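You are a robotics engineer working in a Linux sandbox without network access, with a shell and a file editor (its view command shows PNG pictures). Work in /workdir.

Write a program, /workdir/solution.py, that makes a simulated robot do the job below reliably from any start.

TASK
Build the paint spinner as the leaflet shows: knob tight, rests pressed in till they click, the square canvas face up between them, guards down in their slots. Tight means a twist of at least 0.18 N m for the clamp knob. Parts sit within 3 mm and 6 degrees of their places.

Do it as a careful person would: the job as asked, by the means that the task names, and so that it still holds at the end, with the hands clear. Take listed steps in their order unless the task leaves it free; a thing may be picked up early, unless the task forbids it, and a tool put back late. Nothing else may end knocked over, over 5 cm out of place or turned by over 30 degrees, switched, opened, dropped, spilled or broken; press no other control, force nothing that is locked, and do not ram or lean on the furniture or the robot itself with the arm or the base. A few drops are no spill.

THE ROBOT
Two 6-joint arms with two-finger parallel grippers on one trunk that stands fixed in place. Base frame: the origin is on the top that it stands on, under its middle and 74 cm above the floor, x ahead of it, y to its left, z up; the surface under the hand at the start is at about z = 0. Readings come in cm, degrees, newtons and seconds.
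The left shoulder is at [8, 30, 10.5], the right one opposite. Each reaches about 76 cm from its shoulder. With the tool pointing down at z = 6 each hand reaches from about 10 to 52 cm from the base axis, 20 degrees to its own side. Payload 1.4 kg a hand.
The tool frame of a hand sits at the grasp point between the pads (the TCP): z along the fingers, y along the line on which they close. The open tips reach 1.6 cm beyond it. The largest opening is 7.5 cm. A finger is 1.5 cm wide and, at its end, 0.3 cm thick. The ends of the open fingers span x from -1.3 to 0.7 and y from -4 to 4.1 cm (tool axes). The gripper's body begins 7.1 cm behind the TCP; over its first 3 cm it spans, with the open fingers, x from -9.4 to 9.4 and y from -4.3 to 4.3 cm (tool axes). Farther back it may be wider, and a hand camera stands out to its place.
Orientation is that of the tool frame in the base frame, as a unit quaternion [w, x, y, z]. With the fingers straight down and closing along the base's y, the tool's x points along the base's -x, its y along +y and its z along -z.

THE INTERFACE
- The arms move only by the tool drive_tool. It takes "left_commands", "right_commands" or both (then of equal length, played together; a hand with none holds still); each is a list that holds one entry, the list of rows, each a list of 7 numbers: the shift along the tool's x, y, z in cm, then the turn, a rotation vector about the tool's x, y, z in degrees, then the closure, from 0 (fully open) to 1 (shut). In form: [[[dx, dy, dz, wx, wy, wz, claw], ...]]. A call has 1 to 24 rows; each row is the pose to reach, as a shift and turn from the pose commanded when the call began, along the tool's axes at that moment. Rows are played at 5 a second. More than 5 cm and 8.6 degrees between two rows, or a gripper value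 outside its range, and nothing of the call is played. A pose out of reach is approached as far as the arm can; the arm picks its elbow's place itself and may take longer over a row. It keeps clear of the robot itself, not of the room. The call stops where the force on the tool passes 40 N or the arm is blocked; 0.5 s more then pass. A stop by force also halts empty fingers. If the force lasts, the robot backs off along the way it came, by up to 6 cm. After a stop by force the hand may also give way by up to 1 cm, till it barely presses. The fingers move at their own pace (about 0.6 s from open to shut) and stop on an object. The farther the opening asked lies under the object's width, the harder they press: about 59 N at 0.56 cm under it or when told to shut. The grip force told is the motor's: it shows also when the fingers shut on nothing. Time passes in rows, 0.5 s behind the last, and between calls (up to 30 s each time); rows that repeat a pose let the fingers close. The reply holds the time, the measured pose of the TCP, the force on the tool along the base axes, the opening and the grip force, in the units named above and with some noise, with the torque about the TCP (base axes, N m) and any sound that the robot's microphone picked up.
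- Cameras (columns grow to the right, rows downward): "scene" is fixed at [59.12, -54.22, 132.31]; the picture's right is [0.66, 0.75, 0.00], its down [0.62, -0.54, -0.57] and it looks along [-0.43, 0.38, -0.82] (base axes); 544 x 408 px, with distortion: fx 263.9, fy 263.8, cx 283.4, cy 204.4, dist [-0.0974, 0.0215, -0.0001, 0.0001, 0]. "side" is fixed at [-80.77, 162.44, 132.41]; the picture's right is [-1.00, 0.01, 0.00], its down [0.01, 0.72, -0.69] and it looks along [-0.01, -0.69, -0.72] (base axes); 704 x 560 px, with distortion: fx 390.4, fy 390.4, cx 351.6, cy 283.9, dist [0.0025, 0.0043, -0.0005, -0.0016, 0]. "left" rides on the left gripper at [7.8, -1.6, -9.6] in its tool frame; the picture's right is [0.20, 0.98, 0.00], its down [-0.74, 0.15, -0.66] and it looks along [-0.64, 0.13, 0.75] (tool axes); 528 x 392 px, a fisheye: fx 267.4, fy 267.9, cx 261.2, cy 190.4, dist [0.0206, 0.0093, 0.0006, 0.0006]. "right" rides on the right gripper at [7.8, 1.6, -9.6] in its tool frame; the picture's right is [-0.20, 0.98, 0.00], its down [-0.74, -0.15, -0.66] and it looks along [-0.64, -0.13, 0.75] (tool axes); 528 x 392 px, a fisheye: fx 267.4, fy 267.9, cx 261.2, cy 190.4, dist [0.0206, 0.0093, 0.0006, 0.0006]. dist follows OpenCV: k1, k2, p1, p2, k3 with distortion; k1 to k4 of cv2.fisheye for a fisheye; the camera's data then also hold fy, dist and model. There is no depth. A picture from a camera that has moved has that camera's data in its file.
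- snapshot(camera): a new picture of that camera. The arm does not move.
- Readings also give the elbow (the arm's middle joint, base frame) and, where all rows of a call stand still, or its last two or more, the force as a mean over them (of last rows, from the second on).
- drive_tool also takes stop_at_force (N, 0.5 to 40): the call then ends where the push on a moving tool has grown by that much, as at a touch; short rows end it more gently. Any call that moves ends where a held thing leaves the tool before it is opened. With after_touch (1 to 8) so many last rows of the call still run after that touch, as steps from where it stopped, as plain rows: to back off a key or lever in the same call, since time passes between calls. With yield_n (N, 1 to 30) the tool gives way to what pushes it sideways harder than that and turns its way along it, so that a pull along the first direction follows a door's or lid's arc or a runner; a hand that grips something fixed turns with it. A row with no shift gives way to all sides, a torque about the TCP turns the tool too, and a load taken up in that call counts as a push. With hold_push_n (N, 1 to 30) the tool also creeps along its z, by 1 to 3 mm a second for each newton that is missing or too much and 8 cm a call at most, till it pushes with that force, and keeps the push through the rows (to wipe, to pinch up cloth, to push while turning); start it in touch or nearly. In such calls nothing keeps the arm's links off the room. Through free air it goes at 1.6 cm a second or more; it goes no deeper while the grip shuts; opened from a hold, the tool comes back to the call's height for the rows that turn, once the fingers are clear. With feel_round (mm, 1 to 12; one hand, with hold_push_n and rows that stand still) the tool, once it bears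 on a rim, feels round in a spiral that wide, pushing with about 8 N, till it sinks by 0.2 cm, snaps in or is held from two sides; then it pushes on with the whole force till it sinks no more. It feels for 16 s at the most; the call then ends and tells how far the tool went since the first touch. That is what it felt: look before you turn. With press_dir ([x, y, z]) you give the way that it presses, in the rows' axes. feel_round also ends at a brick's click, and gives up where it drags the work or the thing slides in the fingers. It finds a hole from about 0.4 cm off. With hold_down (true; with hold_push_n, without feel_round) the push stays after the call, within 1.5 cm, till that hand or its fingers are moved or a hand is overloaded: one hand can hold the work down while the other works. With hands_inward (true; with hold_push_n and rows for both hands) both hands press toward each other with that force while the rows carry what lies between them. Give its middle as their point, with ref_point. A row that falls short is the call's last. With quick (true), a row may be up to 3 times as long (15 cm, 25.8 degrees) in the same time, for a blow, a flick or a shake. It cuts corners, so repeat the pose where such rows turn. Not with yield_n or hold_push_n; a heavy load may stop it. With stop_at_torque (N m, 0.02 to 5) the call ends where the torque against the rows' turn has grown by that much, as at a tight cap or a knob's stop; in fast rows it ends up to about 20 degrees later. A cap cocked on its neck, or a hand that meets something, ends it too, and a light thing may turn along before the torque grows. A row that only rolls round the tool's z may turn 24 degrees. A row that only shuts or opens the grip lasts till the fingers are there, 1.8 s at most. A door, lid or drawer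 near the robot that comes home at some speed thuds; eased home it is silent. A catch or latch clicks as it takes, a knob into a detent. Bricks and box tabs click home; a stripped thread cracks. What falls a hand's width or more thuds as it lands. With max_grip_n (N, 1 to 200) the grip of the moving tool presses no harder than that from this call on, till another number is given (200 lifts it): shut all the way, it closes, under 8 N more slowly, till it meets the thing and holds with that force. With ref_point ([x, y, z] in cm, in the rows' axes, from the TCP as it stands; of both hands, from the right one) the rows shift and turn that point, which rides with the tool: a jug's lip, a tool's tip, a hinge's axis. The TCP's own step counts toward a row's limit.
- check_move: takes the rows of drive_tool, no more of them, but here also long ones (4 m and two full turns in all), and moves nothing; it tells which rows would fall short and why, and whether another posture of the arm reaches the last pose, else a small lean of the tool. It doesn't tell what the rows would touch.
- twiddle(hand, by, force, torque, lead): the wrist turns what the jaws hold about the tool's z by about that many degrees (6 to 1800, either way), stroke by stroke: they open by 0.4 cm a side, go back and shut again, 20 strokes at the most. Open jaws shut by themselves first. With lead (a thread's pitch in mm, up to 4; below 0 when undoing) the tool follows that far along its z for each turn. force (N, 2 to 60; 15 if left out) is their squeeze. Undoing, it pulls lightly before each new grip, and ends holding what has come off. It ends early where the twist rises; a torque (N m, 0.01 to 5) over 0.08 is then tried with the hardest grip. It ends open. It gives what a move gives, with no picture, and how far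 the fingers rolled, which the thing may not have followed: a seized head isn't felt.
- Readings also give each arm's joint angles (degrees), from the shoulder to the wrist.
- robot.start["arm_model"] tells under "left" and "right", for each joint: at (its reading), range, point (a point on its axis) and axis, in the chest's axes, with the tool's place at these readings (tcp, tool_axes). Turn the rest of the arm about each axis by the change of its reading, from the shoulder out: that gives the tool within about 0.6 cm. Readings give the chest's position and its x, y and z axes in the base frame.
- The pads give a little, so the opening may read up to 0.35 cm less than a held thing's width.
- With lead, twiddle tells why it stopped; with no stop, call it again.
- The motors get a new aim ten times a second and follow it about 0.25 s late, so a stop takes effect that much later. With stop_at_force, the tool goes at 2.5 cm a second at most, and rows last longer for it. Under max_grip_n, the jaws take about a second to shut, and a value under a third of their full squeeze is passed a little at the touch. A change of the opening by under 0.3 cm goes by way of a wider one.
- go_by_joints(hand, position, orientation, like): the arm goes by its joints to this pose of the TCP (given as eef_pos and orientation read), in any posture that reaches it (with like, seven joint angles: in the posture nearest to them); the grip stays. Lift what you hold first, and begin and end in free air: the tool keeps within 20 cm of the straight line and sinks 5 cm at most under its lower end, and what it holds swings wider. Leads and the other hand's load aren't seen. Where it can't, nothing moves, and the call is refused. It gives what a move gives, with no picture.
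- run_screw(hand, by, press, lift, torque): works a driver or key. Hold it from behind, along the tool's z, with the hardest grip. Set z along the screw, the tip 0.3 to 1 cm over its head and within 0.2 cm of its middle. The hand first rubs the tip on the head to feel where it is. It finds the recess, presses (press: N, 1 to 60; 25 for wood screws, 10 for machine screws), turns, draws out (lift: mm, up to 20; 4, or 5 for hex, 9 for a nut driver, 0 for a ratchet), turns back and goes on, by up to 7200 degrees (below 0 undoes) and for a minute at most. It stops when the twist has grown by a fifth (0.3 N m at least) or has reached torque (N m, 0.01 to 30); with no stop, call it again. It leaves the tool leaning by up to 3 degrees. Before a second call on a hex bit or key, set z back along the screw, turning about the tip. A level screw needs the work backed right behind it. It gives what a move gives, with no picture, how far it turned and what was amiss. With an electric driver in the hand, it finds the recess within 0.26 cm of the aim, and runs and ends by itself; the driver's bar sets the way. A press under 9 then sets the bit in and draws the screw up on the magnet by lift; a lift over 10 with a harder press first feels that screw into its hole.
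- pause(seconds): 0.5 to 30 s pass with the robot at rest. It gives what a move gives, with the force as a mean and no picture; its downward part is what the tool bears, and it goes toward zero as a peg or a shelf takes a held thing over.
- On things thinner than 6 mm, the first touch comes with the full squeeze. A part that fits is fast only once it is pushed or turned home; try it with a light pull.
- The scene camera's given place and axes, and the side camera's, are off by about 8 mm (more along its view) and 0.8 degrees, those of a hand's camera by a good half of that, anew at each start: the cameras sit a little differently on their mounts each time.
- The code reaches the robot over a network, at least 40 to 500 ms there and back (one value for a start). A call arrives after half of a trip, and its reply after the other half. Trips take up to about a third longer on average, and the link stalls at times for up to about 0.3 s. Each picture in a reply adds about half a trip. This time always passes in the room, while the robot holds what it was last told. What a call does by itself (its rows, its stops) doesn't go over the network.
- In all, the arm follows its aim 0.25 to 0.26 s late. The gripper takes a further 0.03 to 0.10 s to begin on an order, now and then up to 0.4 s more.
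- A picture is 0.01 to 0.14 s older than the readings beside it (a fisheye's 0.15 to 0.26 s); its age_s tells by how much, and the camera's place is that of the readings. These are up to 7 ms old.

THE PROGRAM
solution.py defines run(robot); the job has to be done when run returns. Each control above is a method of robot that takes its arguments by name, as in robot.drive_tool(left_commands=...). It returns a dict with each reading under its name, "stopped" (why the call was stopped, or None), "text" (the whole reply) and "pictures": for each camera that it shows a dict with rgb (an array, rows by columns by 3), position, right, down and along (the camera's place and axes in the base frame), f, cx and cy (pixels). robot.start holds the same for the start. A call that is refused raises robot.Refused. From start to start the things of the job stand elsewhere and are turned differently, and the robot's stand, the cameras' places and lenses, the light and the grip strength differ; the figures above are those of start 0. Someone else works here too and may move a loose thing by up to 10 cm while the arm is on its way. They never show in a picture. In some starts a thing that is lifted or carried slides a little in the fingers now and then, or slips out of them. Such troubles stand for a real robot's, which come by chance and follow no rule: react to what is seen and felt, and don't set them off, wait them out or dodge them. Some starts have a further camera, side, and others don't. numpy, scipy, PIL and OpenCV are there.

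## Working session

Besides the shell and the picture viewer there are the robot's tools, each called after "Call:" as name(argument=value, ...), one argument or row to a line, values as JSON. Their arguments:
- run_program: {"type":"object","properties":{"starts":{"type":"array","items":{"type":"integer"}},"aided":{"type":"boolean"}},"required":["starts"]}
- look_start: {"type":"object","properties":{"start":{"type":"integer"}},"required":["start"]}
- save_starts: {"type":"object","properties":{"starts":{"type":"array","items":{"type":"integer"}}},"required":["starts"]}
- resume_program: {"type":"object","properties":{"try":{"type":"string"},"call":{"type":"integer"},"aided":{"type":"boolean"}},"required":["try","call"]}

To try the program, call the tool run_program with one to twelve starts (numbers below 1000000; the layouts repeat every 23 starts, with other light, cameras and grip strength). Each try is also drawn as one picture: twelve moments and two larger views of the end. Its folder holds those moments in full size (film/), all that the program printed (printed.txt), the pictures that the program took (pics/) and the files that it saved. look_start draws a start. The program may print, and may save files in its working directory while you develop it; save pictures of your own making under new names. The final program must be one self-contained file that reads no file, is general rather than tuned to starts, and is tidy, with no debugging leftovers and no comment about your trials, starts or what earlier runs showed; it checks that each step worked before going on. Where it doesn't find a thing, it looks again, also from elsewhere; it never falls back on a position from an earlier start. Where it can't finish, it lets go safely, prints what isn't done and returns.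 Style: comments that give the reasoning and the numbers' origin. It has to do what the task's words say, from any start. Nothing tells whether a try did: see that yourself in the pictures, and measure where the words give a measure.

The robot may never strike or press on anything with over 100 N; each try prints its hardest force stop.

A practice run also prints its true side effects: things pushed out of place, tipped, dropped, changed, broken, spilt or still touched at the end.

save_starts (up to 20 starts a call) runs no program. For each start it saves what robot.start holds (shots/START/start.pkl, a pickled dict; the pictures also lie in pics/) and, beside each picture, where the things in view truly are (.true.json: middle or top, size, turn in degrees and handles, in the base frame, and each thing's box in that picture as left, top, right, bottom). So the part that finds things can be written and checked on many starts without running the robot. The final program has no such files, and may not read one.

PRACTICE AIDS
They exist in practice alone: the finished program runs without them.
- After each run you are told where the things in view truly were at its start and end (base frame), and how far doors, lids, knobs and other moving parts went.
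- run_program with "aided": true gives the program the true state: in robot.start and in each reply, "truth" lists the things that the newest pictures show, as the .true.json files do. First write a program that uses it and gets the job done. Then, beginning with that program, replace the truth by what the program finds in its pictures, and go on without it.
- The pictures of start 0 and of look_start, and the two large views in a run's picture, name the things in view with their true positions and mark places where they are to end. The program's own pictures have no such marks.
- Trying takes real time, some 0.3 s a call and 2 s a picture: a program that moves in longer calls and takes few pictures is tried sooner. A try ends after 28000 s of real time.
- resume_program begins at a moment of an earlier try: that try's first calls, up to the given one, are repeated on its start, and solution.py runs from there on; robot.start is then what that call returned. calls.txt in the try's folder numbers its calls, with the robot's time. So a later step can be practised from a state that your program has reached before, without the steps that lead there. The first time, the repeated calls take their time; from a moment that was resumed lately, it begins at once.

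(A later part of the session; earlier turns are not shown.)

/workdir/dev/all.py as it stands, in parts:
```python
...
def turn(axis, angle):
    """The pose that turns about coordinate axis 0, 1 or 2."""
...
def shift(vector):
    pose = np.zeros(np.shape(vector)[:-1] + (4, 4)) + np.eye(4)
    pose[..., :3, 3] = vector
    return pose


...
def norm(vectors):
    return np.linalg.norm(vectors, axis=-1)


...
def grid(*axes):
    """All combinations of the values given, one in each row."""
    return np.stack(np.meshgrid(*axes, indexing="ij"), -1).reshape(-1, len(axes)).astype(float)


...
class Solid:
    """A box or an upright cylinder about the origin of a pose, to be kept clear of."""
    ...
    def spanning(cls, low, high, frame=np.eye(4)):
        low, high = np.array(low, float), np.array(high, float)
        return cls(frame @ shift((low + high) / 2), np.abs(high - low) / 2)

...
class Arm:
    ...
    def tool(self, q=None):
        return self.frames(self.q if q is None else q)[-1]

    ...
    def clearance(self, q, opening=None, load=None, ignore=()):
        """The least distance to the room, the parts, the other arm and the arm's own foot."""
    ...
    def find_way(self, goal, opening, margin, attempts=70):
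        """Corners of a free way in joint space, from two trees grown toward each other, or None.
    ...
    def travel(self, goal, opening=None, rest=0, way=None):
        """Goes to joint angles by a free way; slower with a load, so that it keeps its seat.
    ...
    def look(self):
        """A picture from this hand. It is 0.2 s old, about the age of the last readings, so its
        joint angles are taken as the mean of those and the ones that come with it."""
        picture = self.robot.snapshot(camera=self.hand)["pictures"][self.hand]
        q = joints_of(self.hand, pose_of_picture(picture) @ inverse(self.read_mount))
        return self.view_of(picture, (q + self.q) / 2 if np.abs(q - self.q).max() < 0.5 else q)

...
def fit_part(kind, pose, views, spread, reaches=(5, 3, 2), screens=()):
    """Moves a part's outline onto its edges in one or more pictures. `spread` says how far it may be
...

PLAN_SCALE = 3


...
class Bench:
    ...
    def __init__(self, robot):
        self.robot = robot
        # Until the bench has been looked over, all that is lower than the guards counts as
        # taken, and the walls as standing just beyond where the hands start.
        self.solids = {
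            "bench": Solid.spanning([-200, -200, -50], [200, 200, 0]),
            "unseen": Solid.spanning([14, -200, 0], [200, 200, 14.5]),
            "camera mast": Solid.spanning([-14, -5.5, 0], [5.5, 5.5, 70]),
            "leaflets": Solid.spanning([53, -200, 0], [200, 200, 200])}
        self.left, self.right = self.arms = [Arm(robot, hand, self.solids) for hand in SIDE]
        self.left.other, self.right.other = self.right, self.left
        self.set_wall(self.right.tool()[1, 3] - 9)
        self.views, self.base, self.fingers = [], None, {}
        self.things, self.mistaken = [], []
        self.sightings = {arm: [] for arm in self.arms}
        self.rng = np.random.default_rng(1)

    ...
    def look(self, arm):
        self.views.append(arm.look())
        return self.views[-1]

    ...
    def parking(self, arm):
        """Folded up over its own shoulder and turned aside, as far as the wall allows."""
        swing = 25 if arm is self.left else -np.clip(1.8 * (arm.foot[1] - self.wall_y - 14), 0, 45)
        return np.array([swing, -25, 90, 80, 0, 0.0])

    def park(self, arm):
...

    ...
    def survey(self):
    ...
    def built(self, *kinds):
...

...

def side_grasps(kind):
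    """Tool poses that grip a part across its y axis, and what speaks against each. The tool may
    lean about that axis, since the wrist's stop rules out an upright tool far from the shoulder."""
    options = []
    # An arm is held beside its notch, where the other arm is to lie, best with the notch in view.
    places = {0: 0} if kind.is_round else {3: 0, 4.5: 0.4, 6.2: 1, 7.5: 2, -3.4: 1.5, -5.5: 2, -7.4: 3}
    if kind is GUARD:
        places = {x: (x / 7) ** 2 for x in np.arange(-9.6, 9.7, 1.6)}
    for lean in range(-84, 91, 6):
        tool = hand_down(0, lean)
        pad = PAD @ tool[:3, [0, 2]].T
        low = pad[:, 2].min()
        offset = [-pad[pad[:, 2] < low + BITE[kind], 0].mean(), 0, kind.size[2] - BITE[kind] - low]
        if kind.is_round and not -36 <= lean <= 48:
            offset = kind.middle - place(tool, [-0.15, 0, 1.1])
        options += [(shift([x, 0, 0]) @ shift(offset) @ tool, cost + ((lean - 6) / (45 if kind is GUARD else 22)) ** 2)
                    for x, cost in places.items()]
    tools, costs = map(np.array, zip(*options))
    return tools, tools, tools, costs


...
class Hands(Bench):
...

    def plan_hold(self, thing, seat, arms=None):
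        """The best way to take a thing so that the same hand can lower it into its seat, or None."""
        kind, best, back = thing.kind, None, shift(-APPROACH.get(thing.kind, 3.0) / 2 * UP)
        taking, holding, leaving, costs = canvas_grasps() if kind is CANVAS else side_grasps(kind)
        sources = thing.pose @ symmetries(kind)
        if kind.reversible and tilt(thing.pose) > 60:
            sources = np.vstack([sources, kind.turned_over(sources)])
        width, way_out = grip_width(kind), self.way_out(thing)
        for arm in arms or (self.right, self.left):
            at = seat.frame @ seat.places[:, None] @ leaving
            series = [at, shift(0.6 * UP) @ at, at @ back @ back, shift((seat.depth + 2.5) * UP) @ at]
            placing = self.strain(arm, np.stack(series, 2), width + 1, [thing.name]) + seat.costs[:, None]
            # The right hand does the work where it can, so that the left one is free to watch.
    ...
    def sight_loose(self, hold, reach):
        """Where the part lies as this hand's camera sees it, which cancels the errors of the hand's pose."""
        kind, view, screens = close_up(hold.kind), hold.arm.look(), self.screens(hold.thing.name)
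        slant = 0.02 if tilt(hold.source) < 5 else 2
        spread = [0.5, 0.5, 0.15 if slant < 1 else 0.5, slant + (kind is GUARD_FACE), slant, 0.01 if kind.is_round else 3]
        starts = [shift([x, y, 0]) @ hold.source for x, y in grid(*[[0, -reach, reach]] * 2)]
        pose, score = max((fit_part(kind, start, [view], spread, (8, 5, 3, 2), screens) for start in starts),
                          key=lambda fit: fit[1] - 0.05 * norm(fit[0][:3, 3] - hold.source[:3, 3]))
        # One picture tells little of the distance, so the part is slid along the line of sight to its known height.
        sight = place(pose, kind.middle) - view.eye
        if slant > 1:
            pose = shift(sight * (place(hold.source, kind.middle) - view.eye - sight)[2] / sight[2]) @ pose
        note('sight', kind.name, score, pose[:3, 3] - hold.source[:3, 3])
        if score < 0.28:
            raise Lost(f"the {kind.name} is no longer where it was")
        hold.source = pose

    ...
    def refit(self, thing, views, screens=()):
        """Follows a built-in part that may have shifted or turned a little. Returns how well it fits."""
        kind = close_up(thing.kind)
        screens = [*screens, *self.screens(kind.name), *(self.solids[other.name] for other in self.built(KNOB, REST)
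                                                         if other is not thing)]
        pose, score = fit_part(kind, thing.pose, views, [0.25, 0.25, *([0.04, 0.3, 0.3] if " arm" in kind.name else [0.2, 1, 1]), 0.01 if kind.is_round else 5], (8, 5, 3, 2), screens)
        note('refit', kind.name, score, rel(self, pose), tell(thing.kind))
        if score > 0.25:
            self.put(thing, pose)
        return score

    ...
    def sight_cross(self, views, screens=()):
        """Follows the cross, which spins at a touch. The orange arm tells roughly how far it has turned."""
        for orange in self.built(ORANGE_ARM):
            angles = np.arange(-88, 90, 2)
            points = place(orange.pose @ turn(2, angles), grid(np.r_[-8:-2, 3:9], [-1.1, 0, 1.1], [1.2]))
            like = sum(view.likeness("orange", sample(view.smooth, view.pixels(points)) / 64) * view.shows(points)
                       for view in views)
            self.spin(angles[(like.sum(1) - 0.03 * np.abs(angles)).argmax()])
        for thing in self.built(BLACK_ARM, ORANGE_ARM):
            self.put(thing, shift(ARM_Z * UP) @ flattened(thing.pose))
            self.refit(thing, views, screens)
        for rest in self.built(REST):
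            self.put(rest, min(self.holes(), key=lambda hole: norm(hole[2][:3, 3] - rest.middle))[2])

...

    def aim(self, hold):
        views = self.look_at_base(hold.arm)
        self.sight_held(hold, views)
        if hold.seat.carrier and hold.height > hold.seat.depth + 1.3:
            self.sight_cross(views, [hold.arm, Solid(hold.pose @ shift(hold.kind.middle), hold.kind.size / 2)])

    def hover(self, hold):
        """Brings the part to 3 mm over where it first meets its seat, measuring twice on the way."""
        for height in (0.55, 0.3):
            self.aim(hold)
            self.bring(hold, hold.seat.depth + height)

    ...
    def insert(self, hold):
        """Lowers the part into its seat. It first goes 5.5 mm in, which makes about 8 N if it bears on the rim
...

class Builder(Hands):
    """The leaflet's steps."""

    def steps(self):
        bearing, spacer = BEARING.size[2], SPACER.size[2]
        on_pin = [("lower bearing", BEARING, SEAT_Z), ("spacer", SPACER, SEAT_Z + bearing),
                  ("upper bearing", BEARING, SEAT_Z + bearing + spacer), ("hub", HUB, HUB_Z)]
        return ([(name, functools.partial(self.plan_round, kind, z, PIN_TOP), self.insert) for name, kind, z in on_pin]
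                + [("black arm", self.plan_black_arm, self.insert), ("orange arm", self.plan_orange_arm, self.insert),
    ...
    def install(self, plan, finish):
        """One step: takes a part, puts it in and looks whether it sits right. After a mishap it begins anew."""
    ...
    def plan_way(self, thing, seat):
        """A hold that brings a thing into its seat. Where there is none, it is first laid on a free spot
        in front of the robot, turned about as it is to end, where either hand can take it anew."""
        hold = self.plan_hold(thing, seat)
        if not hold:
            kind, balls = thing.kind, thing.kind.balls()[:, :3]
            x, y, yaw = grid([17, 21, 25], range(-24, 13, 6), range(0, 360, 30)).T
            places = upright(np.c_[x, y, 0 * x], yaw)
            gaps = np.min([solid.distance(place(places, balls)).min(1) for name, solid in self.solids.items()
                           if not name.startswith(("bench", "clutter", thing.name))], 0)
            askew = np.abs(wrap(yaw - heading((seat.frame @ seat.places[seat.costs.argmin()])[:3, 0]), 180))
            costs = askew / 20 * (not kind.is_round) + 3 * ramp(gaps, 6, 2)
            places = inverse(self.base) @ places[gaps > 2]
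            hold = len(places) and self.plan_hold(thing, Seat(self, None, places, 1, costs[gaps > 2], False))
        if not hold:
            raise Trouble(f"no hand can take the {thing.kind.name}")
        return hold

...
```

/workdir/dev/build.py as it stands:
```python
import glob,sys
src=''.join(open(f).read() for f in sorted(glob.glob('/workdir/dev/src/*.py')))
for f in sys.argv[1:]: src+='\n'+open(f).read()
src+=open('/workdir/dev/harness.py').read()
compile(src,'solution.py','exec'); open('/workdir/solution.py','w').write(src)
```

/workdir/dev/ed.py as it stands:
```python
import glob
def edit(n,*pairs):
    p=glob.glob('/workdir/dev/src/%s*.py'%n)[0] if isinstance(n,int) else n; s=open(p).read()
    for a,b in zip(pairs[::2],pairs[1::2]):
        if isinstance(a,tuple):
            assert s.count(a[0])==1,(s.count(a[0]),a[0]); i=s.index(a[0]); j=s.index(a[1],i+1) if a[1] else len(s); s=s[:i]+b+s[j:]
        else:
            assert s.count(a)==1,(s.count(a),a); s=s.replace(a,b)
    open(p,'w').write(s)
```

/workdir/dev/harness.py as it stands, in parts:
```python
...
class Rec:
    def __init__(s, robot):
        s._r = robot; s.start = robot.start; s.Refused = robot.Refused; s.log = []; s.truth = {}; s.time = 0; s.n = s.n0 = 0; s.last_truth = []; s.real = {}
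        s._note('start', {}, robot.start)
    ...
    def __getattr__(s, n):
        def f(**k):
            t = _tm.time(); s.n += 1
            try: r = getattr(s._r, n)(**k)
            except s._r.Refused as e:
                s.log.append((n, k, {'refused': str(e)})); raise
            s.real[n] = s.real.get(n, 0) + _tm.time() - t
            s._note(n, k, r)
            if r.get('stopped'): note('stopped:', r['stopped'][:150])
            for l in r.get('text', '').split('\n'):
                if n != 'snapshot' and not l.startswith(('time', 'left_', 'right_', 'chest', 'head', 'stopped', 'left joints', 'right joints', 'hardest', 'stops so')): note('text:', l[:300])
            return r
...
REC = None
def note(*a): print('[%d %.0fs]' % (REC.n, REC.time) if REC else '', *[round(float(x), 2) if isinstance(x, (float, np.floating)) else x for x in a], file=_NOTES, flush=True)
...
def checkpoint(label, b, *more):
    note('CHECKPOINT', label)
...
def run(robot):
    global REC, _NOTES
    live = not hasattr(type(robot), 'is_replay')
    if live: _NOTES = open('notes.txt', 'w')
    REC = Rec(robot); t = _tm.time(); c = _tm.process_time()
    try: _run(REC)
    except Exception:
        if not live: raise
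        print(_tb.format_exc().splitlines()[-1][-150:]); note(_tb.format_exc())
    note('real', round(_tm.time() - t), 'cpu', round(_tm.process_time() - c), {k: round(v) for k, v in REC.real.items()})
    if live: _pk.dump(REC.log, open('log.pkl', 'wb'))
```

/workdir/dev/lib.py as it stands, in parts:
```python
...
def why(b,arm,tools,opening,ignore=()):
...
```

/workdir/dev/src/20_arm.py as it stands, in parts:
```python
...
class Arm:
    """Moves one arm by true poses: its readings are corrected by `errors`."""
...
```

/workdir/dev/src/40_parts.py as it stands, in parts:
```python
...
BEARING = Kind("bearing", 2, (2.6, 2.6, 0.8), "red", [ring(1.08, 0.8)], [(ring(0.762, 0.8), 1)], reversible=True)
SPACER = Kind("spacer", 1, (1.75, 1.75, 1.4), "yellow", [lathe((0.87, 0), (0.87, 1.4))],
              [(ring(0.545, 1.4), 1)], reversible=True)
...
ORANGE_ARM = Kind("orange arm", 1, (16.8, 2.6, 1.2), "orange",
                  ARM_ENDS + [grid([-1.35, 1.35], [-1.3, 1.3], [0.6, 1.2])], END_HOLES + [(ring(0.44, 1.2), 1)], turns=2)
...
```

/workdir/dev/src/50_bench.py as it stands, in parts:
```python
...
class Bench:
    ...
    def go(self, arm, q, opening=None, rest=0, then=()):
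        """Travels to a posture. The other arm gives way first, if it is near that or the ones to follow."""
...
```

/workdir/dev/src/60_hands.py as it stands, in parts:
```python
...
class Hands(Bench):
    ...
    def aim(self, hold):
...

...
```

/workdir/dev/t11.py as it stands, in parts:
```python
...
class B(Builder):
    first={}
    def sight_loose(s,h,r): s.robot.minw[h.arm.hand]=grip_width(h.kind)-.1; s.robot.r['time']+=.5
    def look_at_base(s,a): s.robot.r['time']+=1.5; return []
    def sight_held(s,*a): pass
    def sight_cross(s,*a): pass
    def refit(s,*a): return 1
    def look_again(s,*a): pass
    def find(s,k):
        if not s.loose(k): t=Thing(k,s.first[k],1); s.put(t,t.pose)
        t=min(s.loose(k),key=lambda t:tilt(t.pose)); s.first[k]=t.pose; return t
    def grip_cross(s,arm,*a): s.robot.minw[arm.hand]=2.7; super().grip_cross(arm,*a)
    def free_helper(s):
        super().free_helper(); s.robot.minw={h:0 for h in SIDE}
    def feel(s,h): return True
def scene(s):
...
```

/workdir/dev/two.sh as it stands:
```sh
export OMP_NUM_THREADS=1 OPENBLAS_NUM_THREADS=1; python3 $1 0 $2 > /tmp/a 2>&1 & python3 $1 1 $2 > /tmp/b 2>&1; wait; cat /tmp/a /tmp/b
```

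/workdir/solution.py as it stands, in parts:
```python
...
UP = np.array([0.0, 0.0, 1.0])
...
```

View /workdir/dev/a.png

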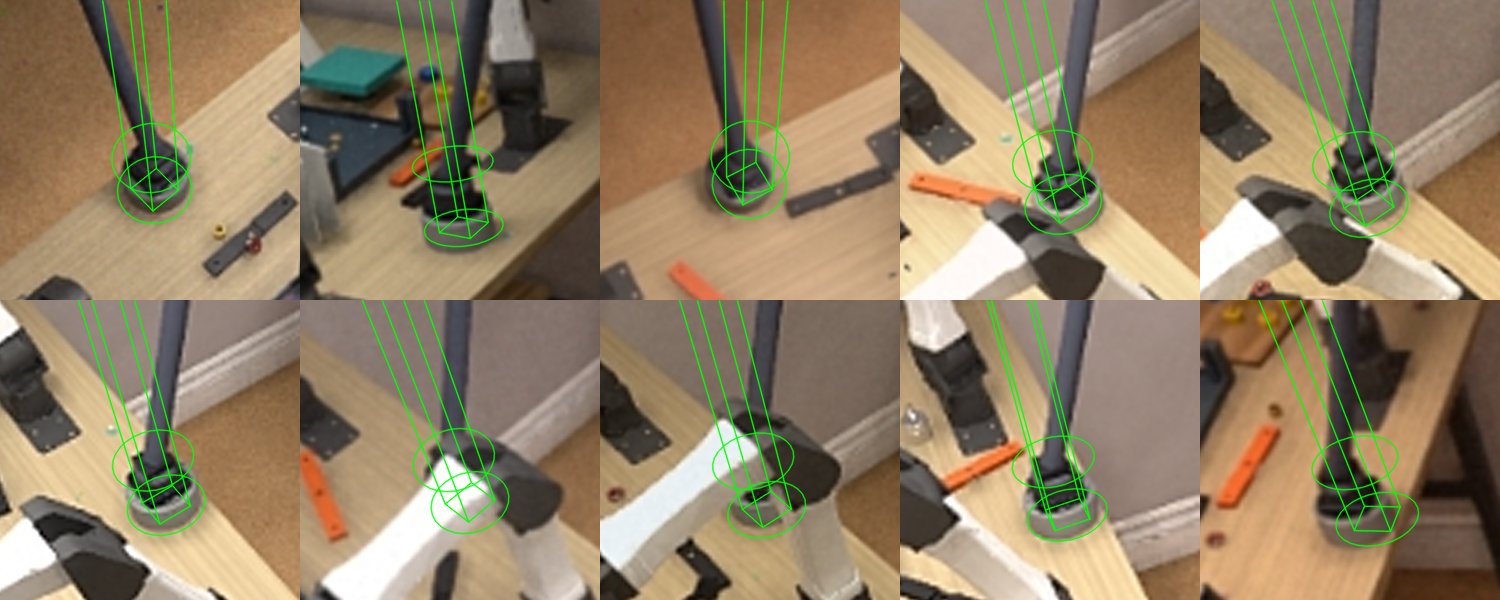

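```bash
cd /workdir && cat > /tmp/e.py <<'EOF'
import sys; sys.path.insert(0,'/workdir/dev')
from ed import edit
edit(50,'''            "camera mast": Solid.spanning([-14, -5.5, 0], [5.5, 5.5, 70]),
''','''            "camera mast": Solid.spanning([-3.5, -3.5, 0], [3.5, 3.5, 90], shift(5 * UP) @ turn(1, -18)),
            "camera mast's foot": Solid(shift(5 * UP), [5.5, 5.5, 5], True),
''')
edit(60,("def side_grasps(kind):","    options = []"),'''def side_grasps(kind, cants=(0,)):
    """Tool poses that grip a part across its y axis, and what speaks against each. The tool may
    lean about that axis, since the wrist's stop rules out an upright tool far from the shoulder.
    Beside something tall it may also be canted sideways; the part then tips as the fingers shut."""
''',"""    return tools, tools, tools, costs
""","""    raised = [shift(abs(cant) / 130 * kind.size[1] * UP) @ tools for cant in cants]
    canted = [shift(kind.middle) @ turn(0, cant) @ shift(-kind.middle) @ each for cant, each in zip(cants, raised)]
    return np.vstack(canted), np.vstack(raised), np.vstack(raised), np.ravel([costs + abs(cant) / 4 for cant in cants])
""","def plan_hold(self, thing, seat, arms=None):","def plan_hold(self, thing, seat, arms=None, cants=(0,)):",
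"else side_grasps(kind)\n","else side_grasps(kind, cants)\n",
("        pose, score = fit_part(kind, thing.pose, views, [0.25","        note('refit'"),'''        spread = [0.25, 0.25, *([0.04, 0.3, 0.3] if " arm" in kind.name else [0.2, 1, 1]), 0.01 if kind.is_round else 5]
        pose, score = fit_near(kind, thing.pose, views, spread, 0.45, screens, 0.55)
''',
("        starts = [shift([x, y, 0]) @ hold.source","        # One picture tells"),'''        pose, score = fit_near(kind, hold.source, [view], spread, reach, screens, 0.8)
''',
("    def aim(self, hold):","    def hover("),'''    def aim(self, hold):
        """Measures where the held part is, and the cross if it goes there. A hand that holds the cross
        sees little, so the other then goes by its own picture alone, which shows both."""
        is_alone = hold.arm.other.is_busy
        views = [hold.arm.look()] if is_alone else self.look_at_base(hold.arm)
        self.sight_held(hold, views)
        if hold.seat.carrier and (is_alone or hold.height > hold.seat.depth + 1.3):
            self.sight_cross(views, [hold.arm, Solid(hold.pose @ shift(hold.kind.middle), hold.kind.size / 2)])

''',
"""        for orange in self.built(ORANGE_ARM):
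""","""        for orange in self.built(ORANGE_ARM) * (not self.left.is_busy and not self.right.is_busy):
""")
edit(40,"PLAN_SCALE = 3\n",'''def fit_near(kind, pose, views, spread, reach, screens, enough):
    """The best fit from `pose` and, unless that scores `enough`, from eight starts `reach` cm around it."""
    fits = []
    for start in shift(grid([0, -reach, reach], [0, -reach, reach], [0])) @ pose:
        fits.append(fit_part(kind, start, views, spread, (8, 5, 3, 2), screens))
        if fits[0][1] > enough:
            break
    return max(fits, key=lambda fit: fit[1] - 0.05 * norm((fit[0] - pose)[:3, 3]))


PLAN_SCALE = 3
''')
edit(70,"""        hold = self.plan_hold(thing, seat)
        if not hold:
""","""        hold = self.plan_hold(thing, seat)
        if not hold or hold.cost > 4:
            hold = self.plan_hold(thing, seat, None, CANTS)
        if not hold:
""","costs[gaps > 2], False))","costs[gaps > 2], False), None, CANTS)",
"class Builder(Hands):","CANTS = (0, -7, 7, -14, 14)\n\n\nclass Builder(Hands):")
edit('dev/t11.py',"    first={}","    first={SPACER:shift([18,-8,0]),BEARING:shift([18,-8,0])}","; s.first[k]=t.pose; return t","; s.first=dict(s.first); s.first[k]=t.pose; return t")
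EOF
python3 /tmp/e.py; N=11 timeout 570 sh dev/two.sh dev/t11.py '[1,4,21,19]'
```

```text
1 BEA r0 SPA l8 BEA r1 HUB r0 BLA r0 ORA r0 KNO r0 RES (-4,0) r0 FAILED ll.py", line 1902, in install
    (finish if hold.seat.is_final else self.set_down)(hold)
    ~~~~~~~~~~~~~~~~~~~~~~~~~~~~~~~~~~~~~~~~~~~~~~~~~^^^^^^
  File "/workdir/dev/all.py", line 2187, in press_in
    self.hover(hold)
    ~~~~~~~~~~^^^^^^
  File "/workdir/dev/all.py", line 1812, in hover
    self.aim(hold)
    ~~~~~~~~^^^^^^
  File "/workdir/dev/all.py", line 1804, in aim
    views = [hold.arm.look()] if is_alone else self.look_at_base(hold.arm)
             ~~~~~~~~~~~~~^^
  File "/workdir/dev/all.py", line 541, in look
    picture = self.robot.snapshot(camera=self.hand)["pictures"][self.hand]
              ^^^^^^^^^^^^^^^^^^^
AttributeError: 'Fake' object has no attribute 'snapshot'
 | cpu 35 sim 584
21 BEA r0 SPA r0 BEA r0 HUB r0 BLA r5 [29s] ORA r0 KNO r0 RES (-4,0) r0 FAILED ll.py", line 1902, in install
    (finish if hold.seat.is_final else self.set_down)(hold)
    ~~~~~~~~~~~~~~~~~~~~~~~~~~~~~~~~~~~~~~~~~~~~~~~~~^^^^^^
  File "/workdir/dev/all.py", line 2187, in press_in
    self.hover(hold)
    ~~~~~~~~~~^^^^^^
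  File "/workdir/dev/all.py", line 1812, in hover
    self.aim(hold)
    ~~~~~~~~^^^^^^
  File "/workdir/dev/all.py", line 1804, in aim
    views = [hold.arm.look()] if is_alone else self.look_at_base(hold.arm)
             ~~~~~~~~~~~~~^^
  File "/workdir/dev/all.py", line 541, in look
    picture = self.robot.snapshot(camera=self.hand)["pictures"][self.hand]
              ^^^^^^^^^^^^^^^^^^^
AttributeError: 'Fake' object has no attribute 'snapshot'
 | cpu 50 sim 588
4 BEA r0 SPA r0 BEA r0 HUB r0 BLA r1 ORA r0 KNO r0 RES (-4,0) r1 FAILED ll.py", line 1902, in install
    (finish if hold.seat.is_final else self.set_down)(hold)
    ~~~~~~~~~~~~~~~~~~~~~~~~~~~~~~~~~~~~~~~~~~~~~~~~~^^^^^^
  File "/workdir/dev/all.py", line 2187, in press_in
    self.hover(hold)
    ~~~~~~~~~~^^^^^^
  File "/workdir/dev/all.py", line 1812, in hover
    self.aim(hold)
    ~~~~~~~~^^^^^^
  File "/workdir/dev/all.py", line 1804, in aim
    views = [hold.arm.look()] if is_alone else self.look_at_base(hold.arm)
             ~~~~~~~~~~~~~^^
  File "/workdir/dev/all.py", line 541, in look
    picture = self.robot.snapshot(camera=self.hand)["pictures"][self.hand]
              ^^^^^^^^^^^^^^^^^^^
AttributeError: 'Fake' object has no attribute 'snapshot'
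 | cpu 24 sim 529
19 BEA r0 SPA r0 BEA r1 HUB l3 BLA r0 ORA r0 KNO r0 RES (-4,0) r0 FAILED ll.py", line 1902, in install
    (finish if hold.seat.is_final else self.set_down)(hold)
    ~~~~~~~~~~~~~~~~~~~~~~~~~~~~~~~~~~~~~~~~~~~~~~~~~^^^^^^
  File "/workdir/dev/all.py", line 2187, in press_in
    self.hover(hold)
    ~~~~~~~~~~^^^^^^
  File "/workdir/dev/all.py", line 1812, in hover
    self.aim(hold)
    ~~~~~~~~^^^^^^
  File "/workdir/dev/all.py", line 1804, in aim
    views = [hold.arm.look()] if is_alone else self.look_at_base(hold.arm)
             ~~~~~~~~~~~~~^^
  File "/workdir/dev/all.py", line 541, in look
    picture = self.robot.snapshot(camera=self.hand)["pictures"][self.hand]
              ^^^^^^^^^^^^^^^^^^^
AttributeError: 'Fake' object has no attribute 'snapshot'
 | cpu 23 sim 552
```

```bash
cd /workdir && python3 - <<'EOF'
import sys; sys.path.insert(0,'dev')
from ed import edit
edit('dev/t11.py',"    def sight_held(s,*a): pass","    def aim(s,*a): s.robot.r['time']+=1.5")
edit('dev/harness.py',"            t = _tm.time(); s.n += 1\n","            t = _tm.time(); s.n += 1\n            if s.time > s.limit: s.n -= 1; raise TimeoutError('dev time limit')\n","s.real = {}","s.real = {}; s.limit = 1e9",
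"print(_tb.format_exc().splitlines()[-1][-150:])","print(_tb.format_exc().splitlines()[-1][-100:])")
EOF
cat > dev/x/full.py <<'EOF'
def run(robot):
    b = Builder(robot); b.survey(); checkpoint('survey', b)
    for name, plan, fin in b.steps():
        REC.limit = min(REC.time + (420 if name == 'knob' else 260), 1900)
        b.install(plan, fin); checkpoint('done ' + name, b)
    for arm in sorted(b.arms, key=lambda arm: -arm.tool()[2, 3]): b.park(arm)
EOF
N=9 timeout 300 sh dev/two.sh dev/t11.py '[19,7]'; python3 dev/build.py dev/x/full.py
```

```text
19 BEA r0 SPA r0 BEA r1 HUB l3 BLA r0 ORA r0 KNO r0 RES (-4,0) r0 RES (-4,45) !no free way for the left arm (-4,45) !no free way for the left arm (-4,45) !no free way for the left arm FAILED Trouble('no free way for the left arm') | cpu 68 sim 590
7 BEA r0 SPA r0 BEA r0 HUB r0 BLA r0 ORA r0 KNO r0 RES (-4,0) r0 RES (-3,60) r0 | cpu 23 sim 696
```

```bash
cd /workdir && cat > /tmp/g4.py <<'EOF'
import sys; sys.path.insert(0,'dev')
from t11 import *
b=scene(19); tr=Arm.travel
def t(s,goal,*a):
    try: tr(s,goal,*a)
    except Trouble:
        import traceback; print([f.name for f in traceback.extract_stack()])
        print(s.q,goal,s.other.q,s.clearance(s.q),s.clearance(goal),s.clearance(goal,ignore=['other arm']),s.clearance(s.q,ignore=['other arm']),why(b,s,s.tool(),s.width),why(b,s,s.tool(goal),4.8),s.tool()[:3,3]); sys.exit()
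Arm.travel=t
for n,p,f in b.steps(): b.install(p,f)
EOF
python3 /tmp/g4.py
```

```text
['<module>', 'install', 'plan_rest', 'turn_cross', 'grip_cross', 'grip_cross', 'go', 'park', 't']
[-61.39  41.74  48.07  75.74 -13.11 -44.97] [ 25. -25.  90.  80.   0.   0.] [ 22.3   28.77  65.28  75.2   -4.21 -22.55] 0.36517409165569426 8.791254681040026 8.791254681040026 2.201337242176999 ([('ok', 1), ('joints', 0)], (2.2, 'ok', 'black arm 106', 0, array([-61.,  42.,  48.,  76., -13., -45.]))) ([('ok', 1), ('joints', 0)], (8.79, 'ok', 'bench', 0, array([ 25., -25.,  90.,  80.,  -0.,  -0.]))) [ 29.17 -10.92  11.47]
```

```bash
cd /workdir && python3 - <<'EOF'
import sys; sys.path.insert(0,'dev')
from ed import edit
edit(50,("    def park(self, arm):","    def go(self"),'''    def park(self, arm):
        """Folds an arm up. If the other one bars its way, that goes first."""
        if np.abs(arm.aim - self.parking(arm)).max() > 3 and not arm.is_busy:
            way = arm.find_way(self.parking(arm), None, 2.5) or arm.find_way(self.parking(arm), None, 1.2, 150)
            if not way and not arm.other.is_busy:
                arm.other.travel(self.parking(arm.other))
            arm.travel(self.parking(arm), way=way)

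''')
EOF
N=9 timeout 300 sh dev/two.sh dev/t11.py '[19,2]'; python3 dev/build.py dev/x/full.py
```

```text
19 BEA r0 SPA r0 BEA r1 HUB l3 BLA r0 ORA r0 KNO r0 RES (-4,0) r0 RES (-4,45) r4 | cpu 30 sim 695
2 BEA r2 SPA r0 BEA r3 HUB r1 BLA r2 ORA r0 KNO r0 RES (-4,0) r0 RES (-3,75) r0 | cpu 28 sim 744
```

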